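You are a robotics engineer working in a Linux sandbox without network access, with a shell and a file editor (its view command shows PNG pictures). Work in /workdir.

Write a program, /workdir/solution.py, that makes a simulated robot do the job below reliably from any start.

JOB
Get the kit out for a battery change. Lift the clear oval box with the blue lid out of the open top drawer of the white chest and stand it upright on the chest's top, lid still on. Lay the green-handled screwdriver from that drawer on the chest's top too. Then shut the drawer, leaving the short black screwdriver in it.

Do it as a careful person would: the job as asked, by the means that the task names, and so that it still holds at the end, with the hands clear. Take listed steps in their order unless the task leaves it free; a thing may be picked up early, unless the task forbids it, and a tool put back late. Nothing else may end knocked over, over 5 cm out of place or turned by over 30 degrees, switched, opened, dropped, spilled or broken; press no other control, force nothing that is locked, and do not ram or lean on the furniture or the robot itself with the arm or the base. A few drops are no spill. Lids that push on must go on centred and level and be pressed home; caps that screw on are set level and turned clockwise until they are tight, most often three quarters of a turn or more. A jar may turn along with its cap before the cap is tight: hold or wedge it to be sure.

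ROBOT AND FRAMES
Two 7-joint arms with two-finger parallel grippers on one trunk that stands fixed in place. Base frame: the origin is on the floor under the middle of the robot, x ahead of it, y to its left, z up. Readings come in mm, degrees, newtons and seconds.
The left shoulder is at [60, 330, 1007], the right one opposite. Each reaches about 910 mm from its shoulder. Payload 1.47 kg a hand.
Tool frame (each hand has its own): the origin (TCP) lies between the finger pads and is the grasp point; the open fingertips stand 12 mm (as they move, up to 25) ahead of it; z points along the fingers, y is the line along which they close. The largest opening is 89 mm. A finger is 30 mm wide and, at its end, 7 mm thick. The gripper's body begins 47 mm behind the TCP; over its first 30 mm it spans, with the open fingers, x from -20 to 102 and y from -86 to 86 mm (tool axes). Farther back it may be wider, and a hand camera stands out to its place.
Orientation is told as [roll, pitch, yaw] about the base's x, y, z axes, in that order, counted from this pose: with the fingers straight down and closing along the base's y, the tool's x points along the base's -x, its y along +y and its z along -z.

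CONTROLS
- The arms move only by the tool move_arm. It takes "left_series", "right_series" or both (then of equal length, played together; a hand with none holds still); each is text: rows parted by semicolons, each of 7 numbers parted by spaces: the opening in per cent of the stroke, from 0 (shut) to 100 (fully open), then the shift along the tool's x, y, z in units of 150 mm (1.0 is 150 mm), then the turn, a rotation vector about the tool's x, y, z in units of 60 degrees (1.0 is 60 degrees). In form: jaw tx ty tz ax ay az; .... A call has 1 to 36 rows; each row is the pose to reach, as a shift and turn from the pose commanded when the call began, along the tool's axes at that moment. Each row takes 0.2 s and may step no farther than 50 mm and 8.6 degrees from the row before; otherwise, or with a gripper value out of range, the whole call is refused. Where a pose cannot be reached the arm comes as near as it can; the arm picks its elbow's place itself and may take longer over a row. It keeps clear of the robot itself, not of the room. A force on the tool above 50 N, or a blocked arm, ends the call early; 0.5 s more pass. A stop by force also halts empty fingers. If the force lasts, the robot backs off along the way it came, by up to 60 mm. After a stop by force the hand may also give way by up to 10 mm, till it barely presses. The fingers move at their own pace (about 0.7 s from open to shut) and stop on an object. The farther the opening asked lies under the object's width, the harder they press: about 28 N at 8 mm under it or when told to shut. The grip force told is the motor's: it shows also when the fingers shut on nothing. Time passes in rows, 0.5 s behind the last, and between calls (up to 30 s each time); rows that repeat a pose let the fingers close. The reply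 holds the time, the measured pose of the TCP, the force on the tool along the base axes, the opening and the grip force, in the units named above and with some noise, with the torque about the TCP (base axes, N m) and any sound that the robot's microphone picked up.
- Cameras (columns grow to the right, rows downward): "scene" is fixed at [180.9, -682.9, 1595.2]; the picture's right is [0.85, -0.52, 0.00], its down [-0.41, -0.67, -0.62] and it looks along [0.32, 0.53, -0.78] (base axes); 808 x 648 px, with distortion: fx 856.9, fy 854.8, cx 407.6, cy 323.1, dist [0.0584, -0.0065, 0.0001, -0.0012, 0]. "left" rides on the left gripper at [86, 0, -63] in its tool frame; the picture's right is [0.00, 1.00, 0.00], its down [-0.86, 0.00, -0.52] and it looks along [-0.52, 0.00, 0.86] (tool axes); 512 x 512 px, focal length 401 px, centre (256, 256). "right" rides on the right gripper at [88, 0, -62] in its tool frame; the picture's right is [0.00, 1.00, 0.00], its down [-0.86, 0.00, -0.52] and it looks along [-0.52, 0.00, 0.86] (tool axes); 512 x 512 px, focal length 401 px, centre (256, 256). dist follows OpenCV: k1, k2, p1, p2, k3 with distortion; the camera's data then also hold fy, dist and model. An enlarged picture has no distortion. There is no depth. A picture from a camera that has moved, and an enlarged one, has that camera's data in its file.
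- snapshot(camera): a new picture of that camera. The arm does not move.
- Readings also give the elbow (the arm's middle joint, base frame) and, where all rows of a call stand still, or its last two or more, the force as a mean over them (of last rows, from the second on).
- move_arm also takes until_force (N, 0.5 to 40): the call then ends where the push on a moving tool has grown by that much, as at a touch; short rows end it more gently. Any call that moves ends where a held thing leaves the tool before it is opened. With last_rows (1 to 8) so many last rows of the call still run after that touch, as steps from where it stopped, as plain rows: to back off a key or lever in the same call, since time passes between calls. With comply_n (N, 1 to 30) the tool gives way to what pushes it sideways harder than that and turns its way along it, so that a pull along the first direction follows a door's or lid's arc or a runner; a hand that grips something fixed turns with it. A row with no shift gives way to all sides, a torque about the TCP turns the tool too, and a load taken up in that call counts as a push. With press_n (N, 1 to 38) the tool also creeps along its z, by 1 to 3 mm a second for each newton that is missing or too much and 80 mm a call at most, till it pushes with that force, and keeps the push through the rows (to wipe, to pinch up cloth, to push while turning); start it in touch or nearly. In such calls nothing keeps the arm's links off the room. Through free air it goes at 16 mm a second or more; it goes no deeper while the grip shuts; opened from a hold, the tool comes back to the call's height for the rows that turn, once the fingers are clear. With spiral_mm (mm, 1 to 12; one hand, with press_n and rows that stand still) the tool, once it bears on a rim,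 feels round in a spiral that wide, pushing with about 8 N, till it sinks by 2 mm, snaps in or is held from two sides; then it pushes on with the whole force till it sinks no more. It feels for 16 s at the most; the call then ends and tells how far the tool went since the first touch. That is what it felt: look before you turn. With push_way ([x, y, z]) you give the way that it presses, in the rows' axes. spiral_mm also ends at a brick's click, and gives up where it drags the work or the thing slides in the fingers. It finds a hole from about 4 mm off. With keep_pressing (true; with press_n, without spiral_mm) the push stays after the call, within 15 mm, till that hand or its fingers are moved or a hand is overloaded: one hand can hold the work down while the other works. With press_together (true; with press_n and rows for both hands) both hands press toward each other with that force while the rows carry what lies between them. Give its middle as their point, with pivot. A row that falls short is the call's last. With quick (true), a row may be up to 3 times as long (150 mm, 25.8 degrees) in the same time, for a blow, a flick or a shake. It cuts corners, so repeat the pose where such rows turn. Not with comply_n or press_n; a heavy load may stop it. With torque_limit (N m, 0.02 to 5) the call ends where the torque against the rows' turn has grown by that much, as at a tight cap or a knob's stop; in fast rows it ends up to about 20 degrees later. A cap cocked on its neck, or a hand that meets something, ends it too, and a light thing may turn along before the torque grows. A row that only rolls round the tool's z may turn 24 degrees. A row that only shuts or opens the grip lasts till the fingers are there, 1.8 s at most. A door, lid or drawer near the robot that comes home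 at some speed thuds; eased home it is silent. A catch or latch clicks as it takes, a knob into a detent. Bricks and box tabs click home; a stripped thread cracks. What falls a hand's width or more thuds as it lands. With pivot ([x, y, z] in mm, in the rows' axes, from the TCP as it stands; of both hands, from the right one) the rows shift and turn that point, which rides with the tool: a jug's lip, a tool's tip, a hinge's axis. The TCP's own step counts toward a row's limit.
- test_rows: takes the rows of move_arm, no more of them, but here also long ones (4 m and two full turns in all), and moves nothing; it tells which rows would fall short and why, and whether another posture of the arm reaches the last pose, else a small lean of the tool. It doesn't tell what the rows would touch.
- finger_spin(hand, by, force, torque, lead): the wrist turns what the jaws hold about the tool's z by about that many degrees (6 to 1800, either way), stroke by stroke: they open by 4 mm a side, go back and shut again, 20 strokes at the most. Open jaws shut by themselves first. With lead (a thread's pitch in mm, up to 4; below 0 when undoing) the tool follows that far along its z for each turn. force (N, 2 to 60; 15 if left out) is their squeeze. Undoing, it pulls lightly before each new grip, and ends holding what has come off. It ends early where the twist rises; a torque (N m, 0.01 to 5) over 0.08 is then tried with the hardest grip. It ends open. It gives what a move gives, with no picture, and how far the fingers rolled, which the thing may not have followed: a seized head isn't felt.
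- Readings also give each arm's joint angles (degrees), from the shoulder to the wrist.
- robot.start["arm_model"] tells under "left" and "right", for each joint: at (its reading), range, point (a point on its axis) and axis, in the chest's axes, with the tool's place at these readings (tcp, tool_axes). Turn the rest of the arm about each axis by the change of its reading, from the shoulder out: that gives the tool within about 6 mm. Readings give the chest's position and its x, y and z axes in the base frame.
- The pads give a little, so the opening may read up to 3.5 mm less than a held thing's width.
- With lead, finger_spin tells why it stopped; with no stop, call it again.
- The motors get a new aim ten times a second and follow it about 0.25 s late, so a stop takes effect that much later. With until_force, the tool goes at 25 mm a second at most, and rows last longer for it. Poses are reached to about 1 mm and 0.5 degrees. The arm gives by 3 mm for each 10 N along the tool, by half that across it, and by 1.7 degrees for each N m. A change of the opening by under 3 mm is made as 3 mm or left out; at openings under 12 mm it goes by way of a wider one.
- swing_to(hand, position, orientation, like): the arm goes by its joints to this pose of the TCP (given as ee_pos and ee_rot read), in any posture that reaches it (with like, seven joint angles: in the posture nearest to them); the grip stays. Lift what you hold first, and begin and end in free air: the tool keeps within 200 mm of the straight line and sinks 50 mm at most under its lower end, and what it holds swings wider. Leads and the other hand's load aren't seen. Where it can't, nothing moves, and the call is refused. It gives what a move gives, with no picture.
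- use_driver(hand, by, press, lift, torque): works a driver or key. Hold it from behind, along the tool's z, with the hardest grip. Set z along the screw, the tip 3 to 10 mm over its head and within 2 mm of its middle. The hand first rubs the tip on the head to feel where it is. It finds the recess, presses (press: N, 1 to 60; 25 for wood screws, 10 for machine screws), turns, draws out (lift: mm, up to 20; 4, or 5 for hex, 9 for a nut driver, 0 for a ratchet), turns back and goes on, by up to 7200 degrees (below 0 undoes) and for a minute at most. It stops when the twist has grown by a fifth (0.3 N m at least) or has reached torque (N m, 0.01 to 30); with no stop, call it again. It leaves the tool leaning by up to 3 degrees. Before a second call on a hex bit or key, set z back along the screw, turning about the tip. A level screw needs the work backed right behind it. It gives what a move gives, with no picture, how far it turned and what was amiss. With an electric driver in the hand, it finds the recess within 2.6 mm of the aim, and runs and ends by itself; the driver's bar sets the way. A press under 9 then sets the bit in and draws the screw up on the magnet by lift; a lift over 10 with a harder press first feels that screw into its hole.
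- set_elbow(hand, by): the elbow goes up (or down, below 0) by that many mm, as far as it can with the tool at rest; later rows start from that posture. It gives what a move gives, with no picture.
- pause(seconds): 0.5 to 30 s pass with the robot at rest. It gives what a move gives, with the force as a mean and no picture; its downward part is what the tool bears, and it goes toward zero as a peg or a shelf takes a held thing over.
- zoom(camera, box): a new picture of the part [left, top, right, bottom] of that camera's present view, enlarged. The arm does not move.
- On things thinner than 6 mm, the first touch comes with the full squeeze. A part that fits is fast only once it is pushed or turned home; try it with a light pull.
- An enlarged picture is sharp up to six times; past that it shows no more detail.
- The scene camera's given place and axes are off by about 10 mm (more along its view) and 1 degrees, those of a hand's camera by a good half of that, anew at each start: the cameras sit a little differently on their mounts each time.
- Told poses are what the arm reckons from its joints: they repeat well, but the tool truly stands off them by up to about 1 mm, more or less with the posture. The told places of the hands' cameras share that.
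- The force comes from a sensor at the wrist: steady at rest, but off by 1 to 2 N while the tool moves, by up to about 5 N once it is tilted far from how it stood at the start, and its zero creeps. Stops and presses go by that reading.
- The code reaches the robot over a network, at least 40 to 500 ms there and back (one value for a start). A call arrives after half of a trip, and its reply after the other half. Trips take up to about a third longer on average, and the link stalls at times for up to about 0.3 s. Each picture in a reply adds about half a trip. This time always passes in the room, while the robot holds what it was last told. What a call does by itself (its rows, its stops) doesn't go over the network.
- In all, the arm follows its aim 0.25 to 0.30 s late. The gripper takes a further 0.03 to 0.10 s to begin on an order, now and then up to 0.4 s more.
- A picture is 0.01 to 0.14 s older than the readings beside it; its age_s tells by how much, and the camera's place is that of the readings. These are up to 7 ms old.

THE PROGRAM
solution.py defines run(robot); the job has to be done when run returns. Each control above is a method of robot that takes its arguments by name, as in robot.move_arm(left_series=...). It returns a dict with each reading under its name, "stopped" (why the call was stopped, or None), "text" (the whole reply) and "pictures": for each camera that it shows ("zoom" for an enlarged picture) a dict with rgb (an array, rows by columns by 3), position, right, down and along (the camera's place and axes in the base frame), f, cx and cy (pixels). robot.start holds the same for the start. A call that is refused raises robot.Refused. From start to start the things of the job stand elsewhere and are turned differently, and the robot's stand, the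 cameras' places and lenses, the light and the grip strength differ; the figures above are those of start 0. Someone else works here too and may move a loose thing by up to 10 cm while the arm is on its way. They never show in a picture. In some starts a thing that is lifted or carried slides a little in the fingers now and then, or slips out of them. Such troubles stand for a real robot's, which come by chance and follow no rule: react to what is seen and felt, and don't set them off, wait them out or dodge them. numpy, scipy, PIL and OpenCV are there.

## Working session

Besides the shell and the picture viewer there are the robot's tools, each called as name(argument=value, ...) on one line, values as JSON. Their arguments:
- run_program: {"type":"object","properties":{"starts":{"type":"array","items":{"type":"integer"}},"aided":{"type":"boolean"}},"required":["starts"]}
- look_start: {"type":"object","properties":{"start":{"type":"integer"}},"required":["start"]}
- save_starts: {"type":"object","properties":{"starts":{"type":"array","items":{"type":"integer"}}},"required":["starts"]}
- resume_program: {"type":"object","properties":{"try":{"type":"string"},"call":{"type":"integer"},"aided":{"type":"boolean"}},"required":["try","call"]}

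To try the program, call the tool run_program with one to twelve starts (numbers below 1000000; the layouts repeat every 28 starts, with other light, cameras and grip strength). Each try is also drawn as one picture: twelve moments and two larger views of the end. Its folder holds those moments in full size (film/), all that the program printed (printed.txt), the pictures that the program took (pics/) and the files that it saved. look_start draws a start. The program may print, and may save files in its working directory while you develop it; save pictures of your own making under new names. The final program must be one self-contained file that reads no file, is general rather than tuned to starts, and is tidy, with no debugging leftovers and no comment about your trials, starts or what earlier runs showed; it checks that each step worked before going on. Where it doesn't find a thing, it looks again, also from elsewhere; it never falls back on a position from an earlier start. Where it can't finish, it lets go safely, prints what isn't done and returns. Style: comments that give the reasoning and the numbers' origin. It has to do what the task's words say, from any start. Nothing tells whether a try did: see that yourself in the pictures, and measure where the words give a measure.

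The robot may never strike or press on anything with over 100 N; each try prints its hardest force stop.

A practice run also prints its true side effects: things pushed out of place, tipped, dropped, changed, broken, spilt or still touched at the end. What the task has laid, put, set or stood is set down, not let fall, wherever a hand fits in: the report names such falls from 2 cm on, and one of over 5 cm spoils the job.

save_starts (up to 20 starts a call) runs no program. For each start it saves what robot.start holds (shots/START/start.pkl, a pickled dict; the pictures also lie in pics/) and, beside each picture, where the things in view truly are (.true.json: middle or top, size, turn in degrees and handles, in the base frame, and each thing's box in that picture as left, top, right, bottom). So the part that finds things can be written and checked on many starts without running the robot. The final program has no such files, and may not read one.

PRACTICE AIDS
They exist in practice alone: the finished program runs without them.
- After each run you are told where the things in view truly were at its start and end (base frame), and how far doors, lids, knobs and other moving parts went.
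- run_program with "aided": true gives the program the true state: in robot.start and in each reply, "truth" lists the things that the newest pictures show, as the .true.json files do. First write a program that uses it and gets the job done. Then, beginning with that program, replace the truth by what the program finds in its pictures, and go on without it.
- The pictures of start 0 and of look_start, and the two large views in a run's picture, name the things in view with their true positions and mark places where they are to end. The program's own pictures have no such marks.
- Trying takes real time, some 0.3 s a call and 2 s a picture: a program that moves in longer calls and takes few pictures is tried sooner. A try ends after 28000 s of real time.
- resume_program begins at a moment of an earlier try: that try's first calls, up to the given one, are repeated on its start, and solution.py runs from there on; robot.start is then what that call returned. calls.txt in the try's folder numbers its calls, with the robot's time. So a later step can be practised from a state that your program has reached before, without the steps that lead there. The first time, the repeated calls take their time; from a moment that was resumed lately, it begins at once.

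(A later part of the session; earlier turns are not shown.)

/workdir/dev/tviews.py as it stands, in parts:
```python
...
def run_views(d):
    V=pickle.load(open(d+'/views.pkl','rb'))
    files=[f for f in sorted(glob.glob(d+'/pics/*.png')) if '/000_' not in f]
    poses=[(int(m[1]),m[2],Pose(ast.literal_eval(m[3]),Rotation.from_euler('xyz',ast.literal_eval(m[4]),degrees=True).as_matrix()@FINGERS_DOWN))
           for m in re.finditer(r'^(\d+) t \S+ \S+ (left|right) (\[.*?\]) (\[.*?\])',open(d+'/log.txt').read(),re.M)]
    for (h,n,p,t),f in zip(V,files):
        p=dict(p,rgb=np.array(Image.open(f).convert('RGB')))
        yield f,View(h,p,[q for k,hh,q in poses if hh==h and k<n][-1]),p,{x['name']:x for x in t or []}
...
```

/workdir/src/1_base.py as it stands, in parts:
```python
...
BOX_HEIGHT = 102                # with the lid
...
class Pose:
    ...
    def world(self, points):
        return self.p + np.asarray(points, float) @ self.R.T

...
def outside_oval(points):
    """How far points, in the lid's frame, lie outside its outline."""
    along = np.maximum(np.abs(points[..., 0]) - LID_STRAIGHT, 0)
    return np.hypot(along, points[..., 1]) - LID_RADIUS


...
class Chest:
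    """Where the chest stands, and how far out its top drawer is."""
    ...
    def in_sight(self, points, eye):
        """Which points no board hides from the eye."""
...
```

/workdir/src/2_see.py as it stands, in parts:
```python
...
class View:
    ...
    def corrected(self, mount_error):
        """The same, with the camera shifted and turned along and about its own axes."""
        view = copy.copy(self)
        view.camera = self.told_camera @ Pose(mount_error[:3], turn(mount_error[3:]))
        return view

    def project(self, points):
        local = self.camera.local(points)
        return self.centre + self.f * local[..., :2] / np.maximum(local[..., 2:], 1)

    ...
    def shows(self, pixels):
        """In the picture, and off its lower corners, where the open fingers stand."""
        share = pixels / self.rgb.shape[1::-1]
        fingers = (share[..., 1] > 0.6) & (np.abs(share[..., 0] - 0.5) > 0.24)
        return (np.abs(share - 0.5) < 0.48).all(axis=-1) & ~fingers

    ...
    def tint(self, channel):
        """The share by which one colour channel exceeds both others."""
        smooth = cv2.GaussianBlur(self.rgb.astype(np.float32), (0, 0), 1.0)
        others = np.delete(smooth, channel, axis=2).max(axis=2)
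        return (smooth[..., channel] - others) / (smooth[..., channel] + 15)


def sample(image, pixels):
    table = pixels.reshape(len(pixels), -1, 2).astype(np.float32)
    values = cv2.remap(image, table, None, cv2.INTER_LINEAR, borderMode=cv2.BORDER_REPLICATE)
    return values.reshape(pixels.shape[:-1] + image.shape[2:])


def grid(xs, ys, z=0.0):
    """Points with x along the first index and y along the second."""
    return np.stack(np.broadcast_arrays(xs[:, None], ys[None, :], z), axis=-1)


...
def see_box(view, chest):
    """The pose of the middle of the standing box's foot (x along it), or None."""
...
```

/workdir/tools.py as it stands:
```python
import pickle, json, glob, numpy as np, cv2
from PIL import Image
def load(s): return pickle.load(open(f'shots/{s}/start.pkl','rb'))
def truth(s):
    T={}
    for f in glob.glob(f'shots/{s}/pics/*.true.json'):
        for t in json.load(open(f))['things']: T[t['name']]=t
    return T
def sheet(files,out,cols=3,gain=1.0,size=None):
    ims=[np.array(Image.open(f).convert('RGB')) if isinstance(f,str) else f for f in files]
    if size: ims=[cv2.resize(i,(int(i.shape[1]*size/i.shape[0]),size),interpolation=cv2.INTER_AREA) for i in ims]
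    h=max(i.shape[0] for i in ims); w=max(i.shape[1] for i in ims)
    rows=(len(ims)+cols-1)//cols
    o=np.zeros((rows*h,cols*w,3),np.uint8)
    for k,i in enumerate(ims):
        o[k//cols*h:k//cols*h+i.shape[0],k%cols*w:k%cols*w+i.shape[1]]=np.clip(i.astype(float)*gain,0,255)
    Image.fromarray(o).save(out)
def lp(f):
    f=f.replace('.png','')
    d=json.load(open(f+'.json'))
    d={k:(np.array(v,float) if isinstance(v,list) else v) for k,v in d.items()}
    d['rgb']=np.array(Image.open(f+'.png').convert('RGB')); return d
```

run_program(starts=[116,125,112,115,119,122,117,118], aided=true)

```text
start 116: the program ran to its end; ended at 330 s after 108 calls; force stops 0; side effects: none; picture: runs/017_start116/film.png
truly, at the start (base frame, mm): drawer chest top top [729.0, -176.0, 603.0], turned -135.0 degrees; cross-head screwdriver middle [405.0, -31.0, 434.0], turned 134.0 degrees; top drawer middle [486.0, 68.0, 464.0], slid to 300.0 (shut 0.0, open 300.0); drawer lock middle [536.0, 288.0, 561.0], turned to -0.0 degrees (shut 0.0, open 90.0); blue box lid middle [581.0, 100.0, 521.0], turned -35.0 degrees
truly, at the end (base frame, mm): oval box middle [774.0, -97.0, 652.0], turned -30.0 degrees; drawer chest top top [729.0, -176.0, 603.0], turned -135.0 degrees; cross-head screwdriver middle [636.0, -249.0, 612.0], turned 135.0 degrees; top drawer middle [698.0, -144.0, 464.0], slid to -0.0 (shut 0.0, open 300.0)
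truly, parts that move: top drawer slides from 0 (shut) to 300 (open) mm: 300 at the start, -0 to 300 on the way, -0 at the end; drawer lock turns from 0 (shut) to 90 (open) degrees: -0 at the start, -0 to -0 on the way, -0 at the end; middle drawer slides from 0 (shut) to 300 (open) mm: 0 at the start, 0 to 0 on the way, 0 at the end; locking bar slides from 0 (shut) to 4 (open) mm: -0 at the start, -0 to -0 on the way, -0 at the end
FAULT ('fake', 'Box', 50, 20)
Looking again, as the oval box has moved.
FAULT ('rake',)
Looking again, as the right hand didn't arrive: it fell short.
The box and the green screwdriver are on the chest's top, and the drawer is shut.

start 125: the program crashed; ended at 159 s after 54 calls; force stops 0; side effects: none; picture: runs/017_start125/film.png
truly, at the start (base frame, mm): oval box middle [558.0, 131.0, 474.0], turned -165.0 degrees; drawer chest top top [729.0, -176.0, 603.0], turned -135.0 degrees; cross-head screwdriver middle [429.0, -57.0, 434.0], turned 127.0 degrees; top drawer middle [486.0, 68.0, 464.0], slid to 300.0 (shut 0.0, open 300.0); drawer lock middle [536.0, 287.0, 561.0], turned to -0.0 degrees (shut 0.0, open 90.0); blue box lid middle [558.0, 131.0, 521.0], turned -165.0 degrees
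truly, at the end (base frame, mm): oval box middle [725.0, -109.0, 652.0], turned -165.0 degrees; cross-head screwdriver middle [429.0, -57.0, 434.0], turned 127.0 degrees; top drawer middle [486.0, 68.0, 464.0], slid to 300.0 (shut 0.0, open 300.0); blue box lid middle [725.0, -109.0, 699.0], turned -165.0 degrees; drawer lock middle [536.0, 287.0, 561.0], turned to -0.0 degrees (shut 0.0, open 90.0); stubby flat screwdriver middle [478.0, -173.0, 434.0], turned -47.0 degrees
truly, parts that move: top drawer slides from 0 (shut) to 300 (open) mm: 300 at the start, 300 to 300 on the way, 300 at the end; drawer lock turns from 0 (shut) to 90 (open) degrees: -0 at the start, -0 to -0 on the way, -0 at the end
FAULT ('putback', 'Box')
Looking again, as injected.
FAULT ('rake',)
Traceback (most recent call last):
  File "solution.py", line 1356, in run
    _F.extend(_TABLE[key]); _run2(robot)
                            ~~~~~^^^^^^^
  File "solution.py", line 1322, in run
    try: _run(_Spy(robot))
         ~~~~^^^^^^^^^^^^^
  File "solution.py", line 1272, in run
    steps[0][1]()
    ~~~~~~~~~~~^^
  File "solution.py", line 1265, in <lambda>
    ("lay the green screwdriver on the top", lambda: job.bring_out(Driver)),
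                                                     ~~~~~~~~~~~~~^^^^^^^^
  File "solution.py", line 1218, in bring_out
    rake = self.planner.plan_rake(pose) if stuck else None
           ~~~~~~~~~~~~~~~~~~~~~~^^^^^^
  File "solution.py", line 1312, in g
    t = _time.time(); r = f(*a, **k); _log('  >>', name, fmt(r, *a), '(%.1fs)' % (_time.time() - t)); return r
                          ~^^^^^^^^^
  File "solution.py", line 985, in plan_rake
    path = [hook, hook.shifted(pull), hook.shifted(pull + LIFT * UP), approach.way[1]]
                                                                      ^^^^^^^^^^^^
AttributeError: 'NoneType' object has no attribute 'way'

start 112: the program ran to its end; ended at 252 s after 93 calls; force stops 0; side effects: none; picture: runs/017_start112/film.png
truly, at the start (base frame, mm): oval box middle [573.0, 96.0, 474.0], turned 160.0 degrees; drawer chest top top [694.0, -140.0, 603.0], turned -135.0 degrees; cross-head screwdriver middle [393.0, 36.0, 434.0], turned 100.0 degrees; top drawer middle [451.0, 104.0, 464.0], slid to 300.0 (shut 0.0, open 300.0); drawer lock middle [501.0, 323.0, 561.0], turned to -0.0 degrees (shut 0.0, open 90.0); blue box lid middle [573.0, 96.0, 521.0], turned 160.0 degrees; zinc-carbon battery middle [607.0, 100.0, 435.0], turned 163.0 degrees; zinc-carbon battery middle [598.0, 82.0, 435.0], turned 158.0 degrees; zinc-carbon battery middle [536.0, 96.0, 435.0], turned 168.0 degrees
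truly, at the end (base frame, mm): oval box middle [701.0, -57.0, 652.0], turned -150.0 degrees; drawer chest top top [694.0, -140.0, 603.0], turned -135.0 degrees; cross-head screwdriver middle [612.0, -235.0, 612.0], turned 120.0 degrees; top drawer middle [451.0, 104.0, 464.0], slid to 300.0 (shut 0.0, open 300.0); drawer lock middle [501.0, 323.0, 561.0], turned to -0.0 degrees (shut 0.0, open 90.0)
truly, parts that move: top drawer slides from 0 (shut) to 300 (open) mm: 300 at the start, 300 to 300 on the way, 300 at the end; drawer lock turns from 0 (shut) to 90 (open) degrees: -0 at the start, -0 to -0 on the way, -0 at the end; middle drawer slides from 0 (shut) to 300 (open) mm: 0 at the start, 0 to 0 on the way, 0 at the end; locking bar slides from 0 (shut) to 4 (open) mm: -0 at the start, -0 to -0 on the way, -0 at the end; bottom drawer slides from 0 (shut) to 300 (open) mm: 0 at the start, 0 to 0 on the way, 0 at the end
FAULT ('drop', 'Box', 'over')
Looking again, as injected.
FAULT ('drop', 'Driver', 'low')
Looking again, as injected.
Given up, as the right arm refused a move: it found no way there; nothing moved. Not done: shut the drawer; see the box on the top at the end; see the screwdriver on the top at the end.

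start 115: the program ran to its end; ended at 274 s after 106 calls; force stops 0; side effects: driver green was dropped, not set down; cross-head screwdriver was let fall 10 cm into its place; picture: runs/017_start115/film.png
truly, at the start (base frame, mm): oval box middle [649.0, 129.0, 474.0], turned -36.0 degrees; drawer chest top top [800.0, -176.0, 603.0], turned -135.0 degrees; cross-head screwdriver middle [541.0, 64.0, 434.0], turned 112.0 degrees; top drawer middle [557.0, 68.0, 464.0], slid to 300.0 (shut 0.0, open 300.0); drawer lock middle [607.0, 288.0, 561.0], turned to -0.0 degrees (shut 0.0, open 90.0); blue box lid middle [649.0, 129.0, 521.0], turned -36.0 degrees; stubby flat screwdriver middle [603.0, -118.0, 434.0], turned -43.0 degrees
truly, at the end (base frame, mm): oval box middle [765.0, -138.0, 652.0], turned -135.0 degrees; cross-head screwdriver middle [669.0, -269.0, 612.0], turned 135.0 degrees; top drawer middle [769.0, -144.0, 464.0], slid to -0.0 (shut 0.0, open 300.0)
truly, parts that move: top drawer slides from 0 (shut) to 300 (open) mm: 300 at the start, -0 to 300 on the way, -0 at the end; drawer lock turns from 0 (shut) to 90 (open) degrees: -0 at the start, -0 to -0 on the way, -0 at the end; locking bar slides from 0 (shut) to 4 (open) mm: -0 at the start, -0 to -0 on the way, -0 at the end; middle drawer slides from 0 (shut) to 300 (open) mm: 0 at the start, 0 to 0 on the way, 0 at the end
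FAULT ('drop', 'Box', 'over')
Looking again, as injected.
FAULT ('drop', 'Driver', 'over')
66 177.2 transfer/_carry/set_jaws  {'heard': 'thud'}
Looking again, as injected.
The box and the green screwdriver are on the chest's top, and the drawer is shut.

start 119: the program crashed; ended at 173 s after 62 calls; force stops 0; side effects: driver green was dropped, not set down; cross-head screwdriver was let fall 21 cm into its place; picture: runs/017_start119/film.png
truly, at the start (base frame, mm): oval box middle [494.0, 148.0, 474.0], turned -138.0 degrees; drawer chest top top [694.0, -140.0, 603.0], turned -135.0 degrees; cross-head screwdriver middle [377.0, 7.0, 434.0], turned -7.0 degrees; top drawer middle [451.0, 104.0, 464.0], slid to 300.0 (shut 0.0, open 300.0); blue box lid middle [494.0, 148.0, 521.0], turned -138.0 degrees; drawer lock middle [501.0, 323.0, 561.0], turned to -0.0 degrees (shut 0.0, open 90.0); stubby flat screwdriver middle [451.0, -129.0, 434.0], turned -43.0 degrees
truly, at the end (base frame, mm): oval box middle [700.0, -59.0, 652.0], turned -135.0 degrees; cross-head screwdriver middle [465.0, 232.0, 434.0], turned 60.0 degrees; top drawer middle [451.0, 104.0, 464.0], slid to 300.0 (shut 0.0, open 300.0); blue box lid middle [700.0, -59.0, 699.0], turned -135.0 degrees; drawer lock middle [501.0, 323.0, 561.0], turned to -0.0 degrees (shut 0.0, open 90.0); stubby flat screwdriver middle [451.0, -129.0, 434.0], turned -43.0 degrees
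truly, parts that move: top drawer slides from 0 (shut) to 300 (open) mm: 300 at the start, 300 to 300 on the way, 300 at the end; drawer lock turns from 0 (shut) to 90 (open) degrees: -0 at the start, -0 to -0 on the way, -0 at the end; middle drawer slides from 0 (shut) to 300 (open) mm: 0 at the start, 0 to 0 on the way, 0 at the end; locking bar slides from 0 (shut) to 4 (open) mm: -0 at the start, -0 to -0 on the way, -0 at the end
FAULT ('fake', 'Driver', 60, 30)
Looking again, as the green screwdriver has moved.
FAULT ('drop', 'Driver', 'high')
57 164.2 transfer/_carry/set_jaws  {'heard': 'thud'}
Looking again, as injected.
Traceback (most recent call last):
  File "solution.py", line 1356, in run
    _F.extend(_TABLE[key]); _run2(robot)
                            ~~~~~^^^^^^^
  File "solution.py", line 1322, in run
    try: _run(_Spy(robot))
         ~~~~^^^^^^^^^^^^^
  File "solution.py", line 1272, in run
    steps[0][1]()
    ~~~~~~~~~~~^^
  File "solution.py", line 1265, in <lambda>
    ("lay the green screwdriver on the top", lambda: job.bring_out(Driver)),
                                                     ~~~~~~~~~~~~~^^^^^^^^
  File "solution.py", line 1218, in bring_out
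    rake = self.planner.plan_rake(pose) if stuck else None
           ~~~~~~~~~~~~~~~~~~~~~~^^^^^^
  File "solution.py", line 1312, in g
    t = _time.time(); r = f(*a, **k); _log('  >>', name, fmt(r, *a), '(%.1fs)' % (_time.time() - t)); return r
                          ~^^^^^^^^^
  File "solution.py", line 985, in plan_rake
    path = [hook, hook.shifted(pull), hook.shifted(pull + LIFT * UP), approach.way[1]]
                                                                      ^^^^^^^^^^^^
AttributeError: 'NoneType' object has no attribute 'way'

start 122: the program ran to its end; ended at 314 s after 111 calls; force stops 0; side effects: none; picture: runs/017_start122/film.png
truly, at the start (base frame, mm): oval box middle [477.0, 132.0, 474.0], turned 129.0 degrees; drawer chest top top [694.0, -140.0, 603.0], turned -135.0 degrees; cross-head screwdriver middle [358.0, 23.0, 434.0], turned -33.0 degrees; top drawer middle [451.0, 104.0, 464.0], slid to 300.0 (shut 0.0, open 300.0); drawer lock middle [501.0, 323.0, 561.0], turned to -0.0 degrees (shut 0.0, open 90.0); blue box lid middle [477.0, 132.0, 521.0], turned 129.0 degrees; stubby flat screwdriver middle [451.0, -129.0, 434.0], turned -43.0 degrees
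truly, at the end (base frame, mm): oval box middle [741.0, -60.0, 652.0], turned 135.0 degrees; drawer chest top top [694.0, -140.0, 603.0], turned -135.0 degrees; cross-head screwdriver middle [618.0, -215.0, 612.0], turned -31.0 degrees; top drawer middle [663.0, -108.0, 464.0], slid to -0.0 (shut 0.0, open 300.0)
truly, parts that move: top drawer slides from 0 (shut) to 300 (open) mm: 300 at the start, -0 to 300 on the way, -0 at the end; drawer lock turns from 0 (shut) to 90 (open) degrees: -0 at the start, -0 to -0 on the way, -0 at the end; middle drawer slides from 0 (shut) to 300 (open) mm: 0 at the start, 0 to 0 on the way, 0 at the end
FAULT ('drop', 'Box', 'high')
28 77.5 transfer/_carry/set_jaws  {'heard': 'thud, thud'}
Looking again, as injected.
FAULT ('putback', 'Driver')
Looking again, as injected.
The box and the green screwdriver are on the chest's top, and the drawer is shut.

start 117: the program ran to its end; ended at 417 s after 204 calls; force stops 0; side effects: tub used tipped; cell old7 was pushed out of place; picture: runs/017_start117/film.png
truly, at the start (base frame, mm): oval box middle [577.0, 198.0, 474.0], turned -36.0 degrees; drawer chest top top [729.0, -105.0, 603.0], turned -135.0 degrees; cross-head screwdriver middle [527.0, 89.0, 434.0], turned 148.0 degrees; top drawer middle [486.0, 139.0, 464.0], slid to 300.0 (shut 0.0, open 300.0); drawer lock middle [536.0, 358.0, 561.0], turned to -0.0 degrees (shut 0.0, open 90.0); blue box lid middle [577.0, 198.0, 521.0], turned -36.0 degrees; zinc-carbon battery middle [543.0, 203.0, 435.0], turned -33.0 degrees; zinc-carbon battery middle [557.0, 218.0, 435.0], turned -38.0 degrees; zinc-carbon battery middle [612.0, 187.0, 435.0], turned -28.0 degrees
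truly, at the end (base frame, mm): oval box middle [729.0, -17.0, 650.0], turned -122.0 degrees; drawer chest top top [729.0, -105.0, 603.0], turned -135.0 degrees; cross-head screwdriver middle [524.0, 87.0, 434.0], turned 151.0 degrees; top drawer middle [486.0, 139.0, 464.0], slid to 300.0 (shut 0.0, open 300.0); drawer lock middle [536.0, 358.0, 561.0], turned to -0.0 degrees (shut 0.0, open 90.0)
truly, parts that move: top drawer slides from 0 (shut) to 300 (open) mm: 300 at the start, 300 to 300 on the way, 300 at the end; drawer lock turns from 0 (shut) to 90 (open) degrees: -0 at the start, -0 to -0 on the way, -0 at the end; middle drawer slides from 0 (shut) to 300 (open) mm: 0 at the start, 0 to 0 on the way, 0 at the end; locking bar slides from 0 (shut) to 4 (open) mm: -0 at the start, -0 to -0 on the way, -0 at the end
FAULT ('drop', 'Box', 'mid')
27 70.2 transfer/_carry/set_jaws  {'heard': 'thud'}
Looking again, as injected.
Looking again, as the oval box isn't seen where it was.
Looking again, as the jaws shut to 0 mm at the oval box.
Looking again, as the oval box has moved.
Looking again, as the oval box has moved.
Looking again, as the fingers ended -7 mm short of their depth at the oval box.
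Looking again, as the oval box has moved.
Looking again, as the oval box isn't seen where it was.
Looking again, as the oval box has moved.
Given up, as no hand gets the oval box onto the top. Not done: stand the box on the chest's top; lay the green screwdriver on the top; see that the box still stands there; shut the drawer; see the box on the top at the end; see the screwdriver on the top at the end.

start 118: the program ran to its end; ended at 342 s after 114 calls; force stops 0; side effects: none; picture: runs/017_start118/film.png
truly, at the start (base frame, mm): oval box middle [632.0, 132.0, 474.0], turned 129.0 degrees; drawer chest top top [800.0, -176.0, 603.0], turned -135.0 degrees; cross-head screwdriver middle [482.0, 40.0, 434.0], turned -169.0 degrees; top drawer middle [557.0, 68.0, 464.0], slid to 300.0 (shut 0.0, open 300.0); drawer lock middle [607.0, 288.0, 561.0], turned to -0.0 degrees (shut 0.0, open 90.0); blue box lid middle [632.0, 132.0, 521.0], turned 129.0 degrees; stubby flat screwdriver middle [615.0, -106.0, 434.0], turned -43.0 degrees
truly, at the end (base frame, mm): oval box middle [672.0, -154.0, 652.0], turned 45.0 degrees; drawer chest top top [800.0, -176.0, 603.0], turned -135.0 degrees; cross-head screwdriver middle [794.0, -245.0, 612.0], turned 45.0 degrees; top drawer middle [769.0, -144.0, 464.0], slid to -0.0 (shut 0.0, open 300.0); blue box lid middle [672.0, -154.0, 699.0], turned 45.0 degrees
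truly, parts that move: top drawer slides from 0 (shut) to 300 (open) mm: 300 at the start, -0 to 300 on the way, -0 at the end; drawer lock turns from 0 (shut) to 90 (open) degrees: -0 at the start, -0 to -0 on the way, -0 at the end; middle drawer slides from 0 (shut) to 300 (open) mm: 0 at the start, 0 to 0 on the way, 0 at the end; locking bar slides from 0 (shut) to 4 (open) mm: -0 at the start, -0 to -0 on the way, -0 at the end; bottom drawer slides from 0 (shut) to 300 (open) mm: 0 at the start, 0 to 0 on the way, 0 at the end
FAULT ('rake',)
FAULT ('drop', 'Driver', 'mid')
57 180.0 transfer/_carry/set_jaws  {'heard': 'thud'}
Looking again, as injected.
The box and the green screwdriver are on the chest's top, and the drawer is shut.
```

```bash
cd /workdir && echo 116; grep -n -A22 "FAULT ('rake" runs/017_start116/log.txt | cut -c1-250; echo 112; tail -12 runs/017_start112/log.txt | cut -c1-220; tail -5 runs/017_start112/calls.txt | cut -c1-300; echo 115;  grep -A32 "FAULT ('drop', 'Driver" runs/017_start115/log.txt | cut -c1-220
```

```text
116
55:FAULT ('rake',)
56-  >> plan_rake ('left', 11, array([ 0. , 23.2, 27.6]), [[0.0, 1.0, -0.0], [0.97, 0.0, 0.26], [0.26, 0.0, -0.97]]) (0.0s)
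57-45 t 129.7 come_near/swing/park/swing right [319.7, -270.1, 900.3] [0.0, -0.3, 54.8] F [0.1, -0.1, 0.4] w 88.8 0.0 [ 13 -38   0 161   0  56 138]  
58-46 t 135.8 rake/come_near/swing/swing left [466.6, -52.8, 800.0] [0.1, 15.0, 44.3] F [0.2, -0.1, 0.2] w 88.8 0.1 [  34   31    5  105   17   48 -109]  
59-47 t 139.0 rake/come_near/go left [465.9, -52.8, 648.3] [0.1, 15.0, 44.3] F [0.2, -0.1, 0.0] w 0.0 22.3 [  34   50    6  101   19   33 -114]  
60-48 t 147.1 come_near/creep/go left [441.5, -65.0, 492.7] [0.0, 15.0, 43.8] F [0.3, -0.3, -0.2] w 0.0 22.8 [  36   74    8   87   19   22 -116]  
61-49 t 148.8 come_near/creep/go left [424.1, -72.3, 488.4] [0.0, 15.0, 44.3] F [0.2, -0.3, 0.1] w 0.0 22.7 [  37   74    9   89   19   20 -114]  
62-50 t 150.2 rake/creep/go left [418.9, -77.6, 476.2] [0.0, 15.0, 44.3] F [0.3, -0.2, 0.1] w 0.0 23.1 [  38   77    9   87   19   20 -114]  
63-51 t 153.9 rake/lower/touch left [419.3, -78.0, 455.2] [0.1, 15.0, 44.3] F [-0.1, -0.3, -0.1] w 0.0 23.0 [  38   81    9   82   18   20 -114]  
64-52 t 159.4 <lambda>/bring_out/rake left [451.6, -46.7, 455.1] [0.1, 15.0, 44.3] F [0.1, -0.5, -0.2] w 0.0 22.5 [  34   81    8   81   19   22 -118]  
65-53 t 162.5 rake/creep/go left [466.6, -51.9, 498.0] [0.0, 15.0, 43.8] F [0.3, 0.0, 0.0] w 0.0 22.7 [  33   74    8   85   18   25 -117]  
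66-54 t 164.5 bring_out/withdraw/go left [471.0, -47.2, 525.7] [0.0, 15.0, 43.8] F [0.0, 0.1, -0.6] w 0.0 23.1 [  32   70    8   89   17   26 -117]  
67-55 t 170.2 bring_out/withdraw/go left [471.4, -45.8, 800.0] [-0.2, 15.0, 43.9] F [0.1, -0.3, 0.1] w 0.0 22.7 [  32   30    6  105   16   48 -110]  
68-56 bring_out/_locate/g/locate/look left [('cross', [435.0, -1.0, 434.0], 134.0, 0), ('blue ', [774.0, -97.0, 699.0], -30.0, 0)]
69-  >> locate ('the green screwdriver', '[468.1 -32.6 434. ] -45.5') (0.8s)
70-  >> plan_transfer ('right', 26, 0.0, 8, array([10. ,  0. , 15.7]), array([ 0.,  0., -1.]), '[ 43. 120. 612.] 180.0') (0.7s)
71-57 t 177.4 come_near/swing/park/swing left [319.5, 270.2, 899.5] [-0.1, -0.1, -54.9] F [-0.3, -0.4, -0.2] w 0.0 22.4 [ 13 -38   0 161   0  56 138]  
72-58 t 179.6 take/come_near/swing/swing right [420.2, 17.1, 799.3] [0.2, -0.2, 134.5] F [0.0, -0.4, -0.6] w 88.8 0.0 [ 44  20   0 121   0  39  89]  
73-59 t 182.7 take/come_near/go right [420.5, 16.5, 648.6] [-0.1, 0.2, 134.5] F [-0.2, -0.1, 0.1] w 29.6 0.0 [ 44  42   0 118   0  20  90]  
74-60 t 190.8 come_near/creep/go right [430.2, 6.5, 485.8] [-0.1, 0.1, 134.5] F [0.0, 0.0, 0.2] w 29.6 0.1 [ 43  70   0 101   1   9  87]  
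75-61 t 194.4 come_near/creep/go right [475.2, -40.2, 477.4] [0.0, 0.1, 134.5] F [-0.2, -0.4, 0.3] w 29.6 0.0 [35 72  0 98 -1 10 81]  
76-62 transfer/take/g/look_closer/look right [('cross', [435.0, -1.0, 434.0], 134.0, 0), ('blue ', [774.0, -97.0, 699.0], -30.0, 0)]
77-  >> look_closer [464.6 -29.7 434. ] -45.8 (0.7s)
112
83 t 233.6 bring_out/transfer/set_jaws right [632.3, -270.4, 631.0] [-0.1, 12.3, -59.9] F [-0.5, 0.5, -0.5] w 30.0 0.1 [  -5   57    9   91    5   39 -124]  
84 t 235.5 bring_out/withdraw/go right [634.8, -275.6, 658.2] [-0.1, 12.3, -60.0] F [-0.4, 0.4, -0.3] w 30.0 0.0 [  -6   53    9   92    5   42 -124]  
85 t 238.9 bring_out/withdraw/go right [635.2, -275.2, 799.8] [0.0, 12.3, -60.0] F [-0.5, 0.6, -0.4] w 30.0 0.0 [  -7   37   11   94    5   56 -121]  
86 bring_out/_locate/g/locate/look right [('cross', [612.0, -235.0, 612.0], 120.0, 0), ('blue ', [701.0, -57.0, 699.0], -150.0, 0)]
  >> locate ('the green screwdriver', '[ 637.8 -276.8  612. ] 120.2') (0.6s)
87 bring_out/_locate/g/locate/look right [('cross', [612.0, -235.0, 612.0], 120.0, 0), ('blue ', [701.0, -57.0, 699.0], -150.0, 0)]
88 t 245.2 locate/views/swing/swing right [667.5, -134.8, 975.2] [0.0, 17.2, 111.5] F [-0.3, 0.7, -0.4] w 30.0 0.1 [ 28  35  -7  69 -14  77  94]  
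89 t 247.1 locate/views/set_jaws right [666.9, -134.9, 975.1] [0.1, 17.1, 111.6] F [-0.6, 0.6, -0.4] w 88.8 0.0 [ 28  35  -7  69 -14  77  94]  
90 _locate/g/locate/views/look right [('cross', [612.0, -235.0, 612.0], 120.0, 0), ('blue ', [701.0, -57.0, 699.0], -150.0, 0)]
  >> locate ('the oval box', '[700.7 -56.7 603. ] 30.7') (6.2s)
91 t 250.8 come_near/swing/park/swing right [319.5, -269.9, 899.6] [0.1, 0.0, 55.0] F [-0.1, 0.4, -0.3] w 88.8 0.0 [ 13 -38   0 161   0  56 138]  
92 t 252.1 park/swing right [320.0, -269.4, 899.4] [0.1, 0.0, 55.1] F [-0.2, 0.3, -0.2] w 88.8 0.0 [ 13 -38   0 161   0  57 138]  
88 245.2 s swing_to
89 247.1 s move_arm
90 247.4 s snapshot
91 250.8 s swing_to
92 252.1 s swing_to
115
FAULT ('drop', 'Driver', 'over')
63 t 165.7 transfer/_carry/go right [576.1, 6.5, 476.6] [-0.1, 0.1, -68.5] F [-0.3, 0.3, -0.8] w 18.0 28.2 [ 31  86   2  63  -5  32 -76]  
64 t 173.7 transfer/_carry/go right [665.6, -222.1, 752.5] [0.2, 0.0, -49.9] F [0.1, 0.4, -0.5] w 18.0 27.8 [   6   44    5   91   -5   46 -117]  
65 t 175.6 transfer/_carry/go right [691.0, -292.3, 752.1] [-0.2, 0.0, -44.9] F [0.1, 0.3, -0.3] w 18.0 28.4 [  -1   47    6   85   -6   49 -128]  
66 t 177.2 transfer/_carry/set_jaws right [690.9, -292.1, 751.9] [-0.2, 0.1, -44.9] F [-0.2, 0.4, 0.0] w 29.5 0.0 [  -1   47    6   85   -6   49 -128]  {'heard': 'thud'}
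67 t 179.0 transfer/_carry/set_jaws right [690.9, -292.1, 751.9] [-0.2, 0.0, -44.9] F [0.0, 0.5, 0.1] w 0.0 22.9 [  -1   47    6   85   -6   49 -128]  
68 t 180.8 bring_out/transfer/set_jaws right [690.9, -292.1, 751.9] [-0.2, 0.1, -44.9] F [0.0, 0.5, 0.2] w 30.0 0.0 [  -1   47    6   85   -6   49 -128]  
69 t 182.6 bring_out/withdraw/go right [690.2, -291.9, 780.6] [-0.2, 0.0, -44.9] F [-0.1, 0.2, 0.0] w 30.0 0.1 [  -1   44    6   85   -6   52 -128]  
70 t 184.0 bring_out/withdraw/go right [691.5, -292.1, 799.7] [-0.2, 0.0, -44.9] F [-0.1, 0.3, -0.1] w 30.0 0.0 [  -2   42    7   84   -6   54 -128]  
71 bring_out/_locate/g/locate/look right [('cross', [663.0, -265.0, 612.0], 135.0, 0), ('blue ', [765.0, -138.0, 699.0], -135.0, 0)]
  >> locate ('the green screwdriver', '[ 695.4 -299.   612. ] 135.2') (0.8s)
  >> plan_transfer ('right', 32, 0.0, 15, array([10. ,  0. , 15.7]), array([ 0.,  0., -1.]), '[-17. 160. 612.] 0.0') (0.5s)
72 t 189.4 take/come_near/swing/swing right [688.8, -292.1, 800.1] [0.0, -0.2, 135.4] F [-0.4, 0.4, 0.0] w 30.0 0.1 [ 4 42 -1 85  1 53 47]  
73 t 191.4 take/come_near/go right [688.7, -292.1, 711.0] [0.1, 0.2, 134.9] F [0.0, 0.4, 0.1] w 30.0 0.2 [ 5 51 -1 85  1 44 48]  
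74 t 194.8 come_near/creep/go right [687.5, -291.7, 654.9] [0.0, -0.3, 135.4] F [0.2, 0.4, -0.5] w 30.0 0.0 [ 4 58 -1 83  2 40 47]  
75 transfer/take/g/look_closer/look right [('cross', [663.0, -265.0, 612.0], 135.0, 0), ('blue ', [765.0, -138.0, 699.0], -135.0, 0)]
  >> look_closer [ 691.5 -295.   612. ] 135.0 (0.7s)
76 t 196.6 take/creep/go right [685.0, -288.2, 648.3] [0.1, 0.2, 135.0] F [0.1, 0.2, 0.1] w 30.0 0.1 [ 5 58 -1 83  1 38 48]  
77 t 202.2 transfer/take/touch right [684.5, -287.6, 627.9] [0.1, 0.2, 135.0] F [-0.2, 0.2, 0.6] w 30.0 0.1 [ 5 61 -1 82  2 37 48] stopped in row 25 (right hand): TOUCH 
78 t 203.8 transfer/take/set_jaws right [684.5, -287.5, 628.2] [0.1, 0.2, 134.9] F [0.2, 0.9, 0.8] w 18.0 28.2 [ 5 61 -1 82  2 37 48]  
79 transfer/take/g/look_closer/look right [('cross', [662.0, -266.0, 612.0], 135.0, 0), ('blue ', [765.0, -138.0, 699.0], -135.0, 0)]
  >> look_closer [ 690.4 -294.5  612. ] 134.0 (0.7s)
80 t 206.2 _carry/carry/go right [688.3, -292.2, 655.7] [0.1, 0.2, 135.0] F [-0.2, 0.2, -0.7] w 18.0 28.1 [ 5 58 -2 83  2 39 48]  
81 t 207.4 _carry/carry/go right [689.9, -291.7, 658.8] [-0.5, -0.2, 135.5] F [-0.2, 0.2, -0.3] w 18.0 27.7 [ 4 58 -1 83  2 39 47]  
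82 t 209.2 set_down/lower/touch right [690.5, -292.3, 643.2] [-0.5, -0.2, 135.5] F [-0.2, 0.3, -0.6] w 18.0 28.1 [ 4 60 -1 81  2 38 47]  
83 t 212.8 set_down/lower/touch right [691.2, -291.5, 628.5] [-0.5, 0.1, 135.4] F [-0.3, 0.1, 0.2] w 18.0 27.9 [ 4 62 -1 80  2 37 47] stopped in row 14 (right hand): TOUCH 
84 t 214.3 bring_out/transfer/set_jaws right [690.2, -291.9, 628.5] [-0.5, 0.1, 135.4] F [0.1, 0.0, -0.2] w 30.0 0.1 [ 4 62 -1 80  2 37 47]  
85 t 216.2 bring_out/withdraw/go right [690.2, -292.3, 656.1] [-0.5, 0.1, 135.4] F [-0.2, 0.5, 0.0] w 30.0 0.1 [ 4 58 -1 83  2 39 47]  
86 t 219.6 bring_out/withdraw/go right [690.0, -291.5, 800.8] [-0.5, 0.1, 135.4] F [-0.2, 0.0, -0.1] w 30.0 0.0 [ 5 42 -2 86  2 52 47]  
87 bring_out/_locate/g/locate/look right [('cross', [669.0, -269.0, 612.0], 135.0, 0), ('blue ', [765.0, -138.0, 699.0], -135.0, 0)]
  >> locate ('the green screwdriver', '[ 699.  -300.8  612. ] 135.5') (0.7s)
88 bring_out/_locate/g/locate/look right [('cross', [669.0, -269.0, 612.0], 135.0, 0), ('blue ', [765.0, -138.0, 699.0], -135.0, 0)]
89 t 223.5 locate/views/swing/swing right [690.8, -209.7, 960.9] [-0.2, 6.0, 51.0] F [-0.2, 0.2, -0.5] w 30.0 0.0 [ 14  42  -4  57  -1  86 141]  
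```

View /workdir/runs/017_start117/film.png

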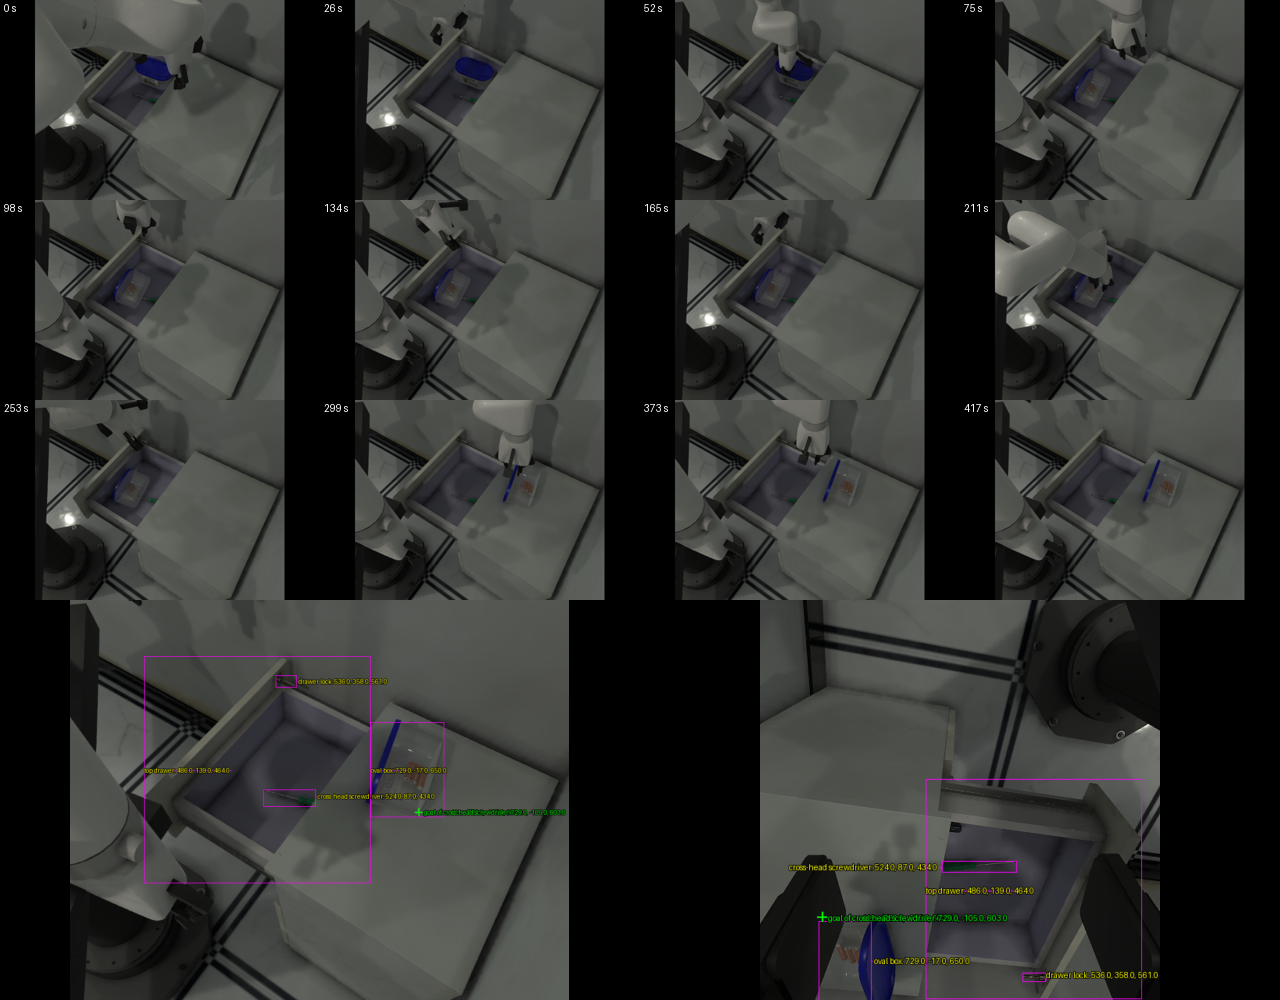

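```bash
cd /workdir && sed -n 76,100p runs/017_start116/log.txt | cut -c1-220; echo 118; grep -A28 "FAULT ('rake" runs/017_start118/log.txt | grep -v "take/" | cut -c1-200; cat > dev/t4.py <<'E'
import sys; sys.path.insert(0,'dev')
from tviews import *
for d in sys.argv[1:]:
  out=[]
  for f,v,p,T in run_views(d):
    if p['mount'] is None: continue
    view=v.corrected(p['mount']); chest=Chest(*p['chest'])
    pose=see_box(view,chest)
    if not pose: continue
    face=grid(np.arange(-90,91,10.),np.arange(-45,46,10.),BOX_HEIGHT).reshape(-1,3)
    face=pose.world(face[outside_oval(face)<-3]); px=view.project(face)
    ok=view.shows(px)&chest.in_sight(face,view.camera.p)
    blue=sample(view.tint(2),px)>0.42
    out.append((round(float(blue[ok].mean()),2),int(ok.sum()),T.get('blue box lid',{}).get('tilt')))
  print(d,sorted(out,key=lambda o:o[0])[:30 if '117' in d else 4])
E
python3 dev/t4.py runs/017_* runs/015_*
```

```text
62 transfer/take/g/look_closer/look right [('cross', [435.0, -1.0, 434.0], 134.0, 0), ('blue ', [774.0, -97.0, 699.0], -30.0, 0)]
  >> look_closer [464.6 -29.7 434. ] -45.8 (0.7s)
63 t 196.3 take/creep/go right [471.7, -36.4, 470.3] [-0.1, 0.1, 134.5] F [-0.3, -0.3, 0.6] w 29.6 0.1 [36 73  0 97  0 10 81]  
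64 t 202.1 transfer/take/touch right [471.7, -36.3, 450.0] [0.0, 0.1, 134.5] F [0.0, -0.2, 0.7] w 29.6 0.1 [36 77  0 94  0  9 81] stopped in row 24 (right hand): TOUCH 
65 t 203.8 transfer/take/set_jaws right [471.8, -36.5, 450.4] [-0.3, -0.1, 134.1] F [1.0, 0.4, 2.6] w 18.0 27.6 [35 77  0 94  0  9 81]  
66 transfer/take/g/look_closer/look right [('cross', [436.0, 0.0, 434.0], 134.0, 0), ('blue ', [774.0, -97.0, 699.0], -30.0, 0)]
  >> look_closer [464.5 -25.8 434. ] -47.3 (1.0s)
67 t 208.4 _carry/carry/go right [439.5, -6.2, 477.8] [0.4, 2.4, 133.6] F [20.4, -22.8, -0.7] w 18.0 28.0 [ 45  71  -3 100   3   9  88]  
68 t 210.5 transfer/put_back/go right [449.7, -10.4, 475.6] [-0.1, -2.5, 135.6] F [-0.2, -0.2, -0.2] w 18.0 27.6 [36 72  2 98  1 10 80]  
69 t 212.1 bring_out/transfer/set_jaws right [449.9, -10.7, 475.7] [-0.1, -2.5, 135.6] F [-0.1, -0.3, 0.2] w 29.6 0.0 [36 72  2 98  1 10 80]  
70 t 214.1 bring_out/withdraw/go right [450.6, -12.4, 503.0] [-0.1, -2.5, 135.6] F [0.1, -0.2, -0.2] w 29.6 0.1 [ 36  67   2 103   1  11  80]  
71 t 220.1 bring_out/withdraw/go right [450.6, -11.4, 800.2] [-0.1, -2.5, 135.6] F [-0.1, 0.1, 0.1] w 29.6 0.1 [ 35  21   4 120   2  40  81]  
72 bring_out/_locate/g/locate/look right [('cross', [427.0, 26.0, 434.0], 135.0, 45), ('blue ', [774.0, -97.0, 699.0], -30.0, 0)]
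  >> locate ('the green screwdriver', '[459.1  -5.2 434. ] 134.7') (0.8s)
  >> plan_transfer ('right', 13, 0.0, 15, array([10. ,  0. , 15.7]), array([ 0.,  0., -1.]), '[-37. 120. 612.] -0.0') (0.1s)
73 t 225.4 take/come_near/swing/swing right [479.7, -25.7, 800.1] [0.0, 0.2, -45.5] F [-0.1, -0.2, 0.3] w 29.6 0.0 [ 34  23   2 117  -1  40 -98]  
74 t 228.4 take/come_near/go right [480.4, -25.5, 647.7] [0.2, -0.1, -45.1] F [-0.2, -0.2, 0.3] w 29.6 0.0 [ 34  44   2 114  -4  22 -96]  
75 t 236.5 come_near/creep/go right [468.8, -17.5, 484.7] [0.2, -0.1, -45.1] F [-0.1, -0.3, 0.1] w 29.6 0.1 [ 36  71   1  97  -4  11 -95]  
76 t 238.6 come_near/creep/go right [452.9, 1.7, 477.3] [-0.5, -0.2, -45.6] F [-0.2, -0.3, -0.2] w 29.6 0.0 [ 39  73   0  96  -3  12 -92]  
77 transfer/take/g/look_closer/look right [('cross', [427.0, 26.0, 434.0], 135.0, 45), ('blue ', [774.0, -97.0, 699.0], -30.0, 0)]
  >> look_closer [462.7  -8.8 434. ] 134.7 (1.0s)
78 t 240.6 take/creep/go right [455.3, -1.4, 469.8] [-0.2, 0.2, -45.1] F [-0.1, -0.4, 0.3] w 30.0 0.0 [ 38  74   1  95  -4  12 -93]  
79 t 246.3 transfer/take/touch right [456.0, -1.2, 450.3] [-0.2, 0.2, -45.1] F [-0.3, -0.6, -0.2] w 29.6 0.0 [ 38  78   1  91  -4  11 -92] stopped in row 24 (right hand): TOUCH 
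80 t 248.2 transfer/take/set_jaws right [455.4, -0.8, 450.5] [-0.1, 0.2, -45.1] F [0.5, -0.2, 0.7] w 18.0 27.9 [ 38  78   1  91  -4  11 -92]  
81 transfer/take/g/look_closer/look right [('cross', [428.0, 26.0, 434.0], 135.0, 45), ('blue ', [774.0, -97.0, 699.0], -30.0, 0)]
118
FAULT ('rake',)
  >> plan_rake ('left', 18, array([  0. , -23.2,  27.6]), [[-0.0, -1.0, -0.0], [-0.97, 0.0, -0.26], [0.26, 0.0, -0.97]]) (0.0s)
34 t 91.5 rake/come_near/swing/swing left [605.7, 62.9, 800.1] [-0.2, 14.9, -78.5] F [0.1, 0.2, -0.3] w 32.4 0.0 [ 33  45  -5  78  -8  67 135]  
35 t 94.4 rake/come_near/go left [606.5, 63.4, 648.4] [0.0, 14.9, -78.4] F [0.4, 0.7, 0.2] w 0.0 20.3 [ 33  62  -6  75  -8  54 137]  
36 t 102.3 come_near/creep/go left [577.4, 64.1, 495.0] [0.4, 15.3, -78.4] F [0.1, 0.2, -0.2] w 0.0 20.2 [ 34  83  -5  64  -9  44 142]  
37 t 105.3 come_near/creep/go left [524.5, 66.1, 488.2] [-0.1, 15.0, -78.5] F [0.5, 0.5, -0.4] w 0.0 20.4 [ 37  76  -5  80  -9  35 145]  
38 t 106.6 rake/creep/go left [524.4, 71.8, 476.6] [-0.1, 15.0, -78.5] F [0.2, 0.1, -0.5] w 0.0 19.7 [ 37  78  -5  79  -9  34 144]  
39 t 110.4 rake/lower/touch left [524.3, 71.9, 455.6] [-0.1, 15.0, -78.5] F [0.4, 0.3, -0.3] w 0.0 19.8 [ 37  82  -5  75  -9  34 144]  
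40 t 115.7 <lambda>/bring_out/rake left [532.7, 27.9, 454.8] [-0.1, 15.0, -78.5] F [0.3, 0.4, -0.3] w 0.0 20.1 [ 39  88  -5  62  -7  42 146]  
41 t 121.1 rake/creep/go left [605.3, 63.9, 498.3] [-0.2, 15.0, -78.5] F [0.4, 0.5, -0.1] w 0.0 20.3 [ 33  88  -6  52  -6  51 138]  
42 t 122.8 bring_out/withdraw/go left [607.1, 56.7, 525.7] [-0.1, 15.0, -78.5] F [0.4, 0.4, -0.2] w 0.0 20.0 [ 33  84  -6  56  -6  51 138]  
43 t 128.4 bring_out/withdraw/go left [606.0, 57.5, 799.3] [-0.1, 15.0, -78.5] F [0.4, 0.3, -0.5] w 0.0 20.0 [ 34  46  -6  77  -7  68 135]  
44 bring_out/_locate/g/locate/look left [('cross', [490.0, 1.0, 434.0], -171.0, 0), ('blue ', [671.0, -154.0, 699.0], 45.0, 0)]
  >> locate ('the green screwdriver', '[536.8   8.6 434. ] -170.7') (0.8s)
  >> plan_transfer ('right', 99, 24.0, 15, array([12.7,  0. , 20. ]), array([-0.4,  0. , -0.9]), '[-57.  20. 612.] 75.0') (10.0s)
45 t 141.1 come_near/swing/park/swing left [320.1, 269.7, 899.5] [0.1, 0.0, -55.1] F [0.2, 0.2, 0.0] w 0.0 20.1 [ 13 -38   0 161   0  56 138]  
48 t 154.8 come_near/creep/go right [566.6, 32.3, 487.6] [0.0, 24.0, -170.5] F [-0.1, -0.3, 0.1] w 30.0 0.1 [ 50  83 -16  83 -13  -4  54]  
49 t 158.1 come_near/creep/go right [512.5, 4.4, 479.1] [0.1, 23.9, -170.5] F [-0.1, 0.1, -0.2] w 30.0 0.1 [ 57  81 -20  97 -10 -14  57]  
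  >> look_closer [536.1   8.9 434. ] -170.5 (0.6s)
  >> look_closer [535.3  10.2 434. ] -168.3 (0.7s)
FAULT ('drop', 'Driver', 'mid')
55 t 171.1 transfer/_carry/go right [596.0, 41.4, 481.6] [-0.3, 24.2, -171.2] F [-0.5, -0.1, -0.3] w 18.0 28.3 [ 46  87 -14  72 -12   1  50]  
runs/017_start112 [(0.71, 66, 0), (0.73, 85, 0), (0.78, 93, 0), (0.94, 145, 0)]
runs/017_start115 [(0.66, 70, 0), (0.67, 79, 0), (0.67, 79, 0), (0.8, 94, 0)]
runs/017_start116 [(0.33, 39, 0), (0.77, 115, 0), (0.79, 117, 0), (0.8, 101, 0)]
runs/017_start117 [(0.06, 97, 89), (0.07, 153, 89), (0.07, 96, 89), (0.21, 143, 84), (0.21, 144, 84), (0.25, 140, 84), (0.25, 148, 84), (0.29, 107, 84), (0.38, 141, 84), (0.41, 145, 84), (0.67, 69, 1), (0.8, 60, 84), (0.81, 95, 0), (0.89, 63, 84), (1.0, 154, 0), (nan, 0, 84), (1.0, 22, 84)]
runs/017_start118 [(0.63, 144, 0), (0.63, 144, 0), (0.64, 78, 0), (0.65, 105, 0)]
runs/017_start119 [(0.72, 71, 1), (0.81, 91, 0), (0.95, 143, 0), (0.95, 143, 0)]
runs/017_start122 [(0.78, 97, 0), (0.82, 79, 0), (0.84, 61, 1), (0.96, 143, 0)]
runs/017_start125 [(0.63, 54, 0), (0.64, 59, 1), (0.81, 88, 0), (0.83, 90, 0)]
runs/015_start84 [(0.63, 75, 0), (0.76, 97, 0), (0.93, 146, 0), (0.94, 146, 0)]
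runs/015_start87 [(0.65, 65, 1), (0.66, 140, 0), (0.67, 140, 0), (0.82, 92, 0)]
runs/015_start88 [(0.69, 74, 1), (0.8, 95, 0), (0.92, 147, 0), (0.92, 146, 0)]
runs/015_start90 [(0.66, 128, 0), (0.66, 128, 0), (0.8, 105, 0), (0.95, 150, 0)]
runs/015_start91 [(0.7, 70, 1), (0.8, 94, 0), (0.95, 141, 0), (0.95, 141, 0)]
runs/015_start94 [(0.6, 55, 1), (0.72, 47, 0), (0.75, 85, 0), (0.77, 81, 0)]
runs/015_start97 [(0.47, 146, 0), (0.8, 116, 0), (0.93, 150, 0), (0.93, 150, 0)]
runs/015_start99 [(0.74, 46, 1), (0.74, 117, 0), (0.75, 117, 0), (0.79, 72, 0)]/workdir/dev/t4.py:14: RuntimeWarning: Mean of empty slice.
  out.append((round(float(blue[ok].mean()),2),int(ok.sum()),T.get('blue box lid',{}).get('tilt')))
numpy/_core/_methods.py:144: RuntimeWarning: invalid value encountered in scalar divide
  ret = ret.dtype.type(ret / rcount)
```

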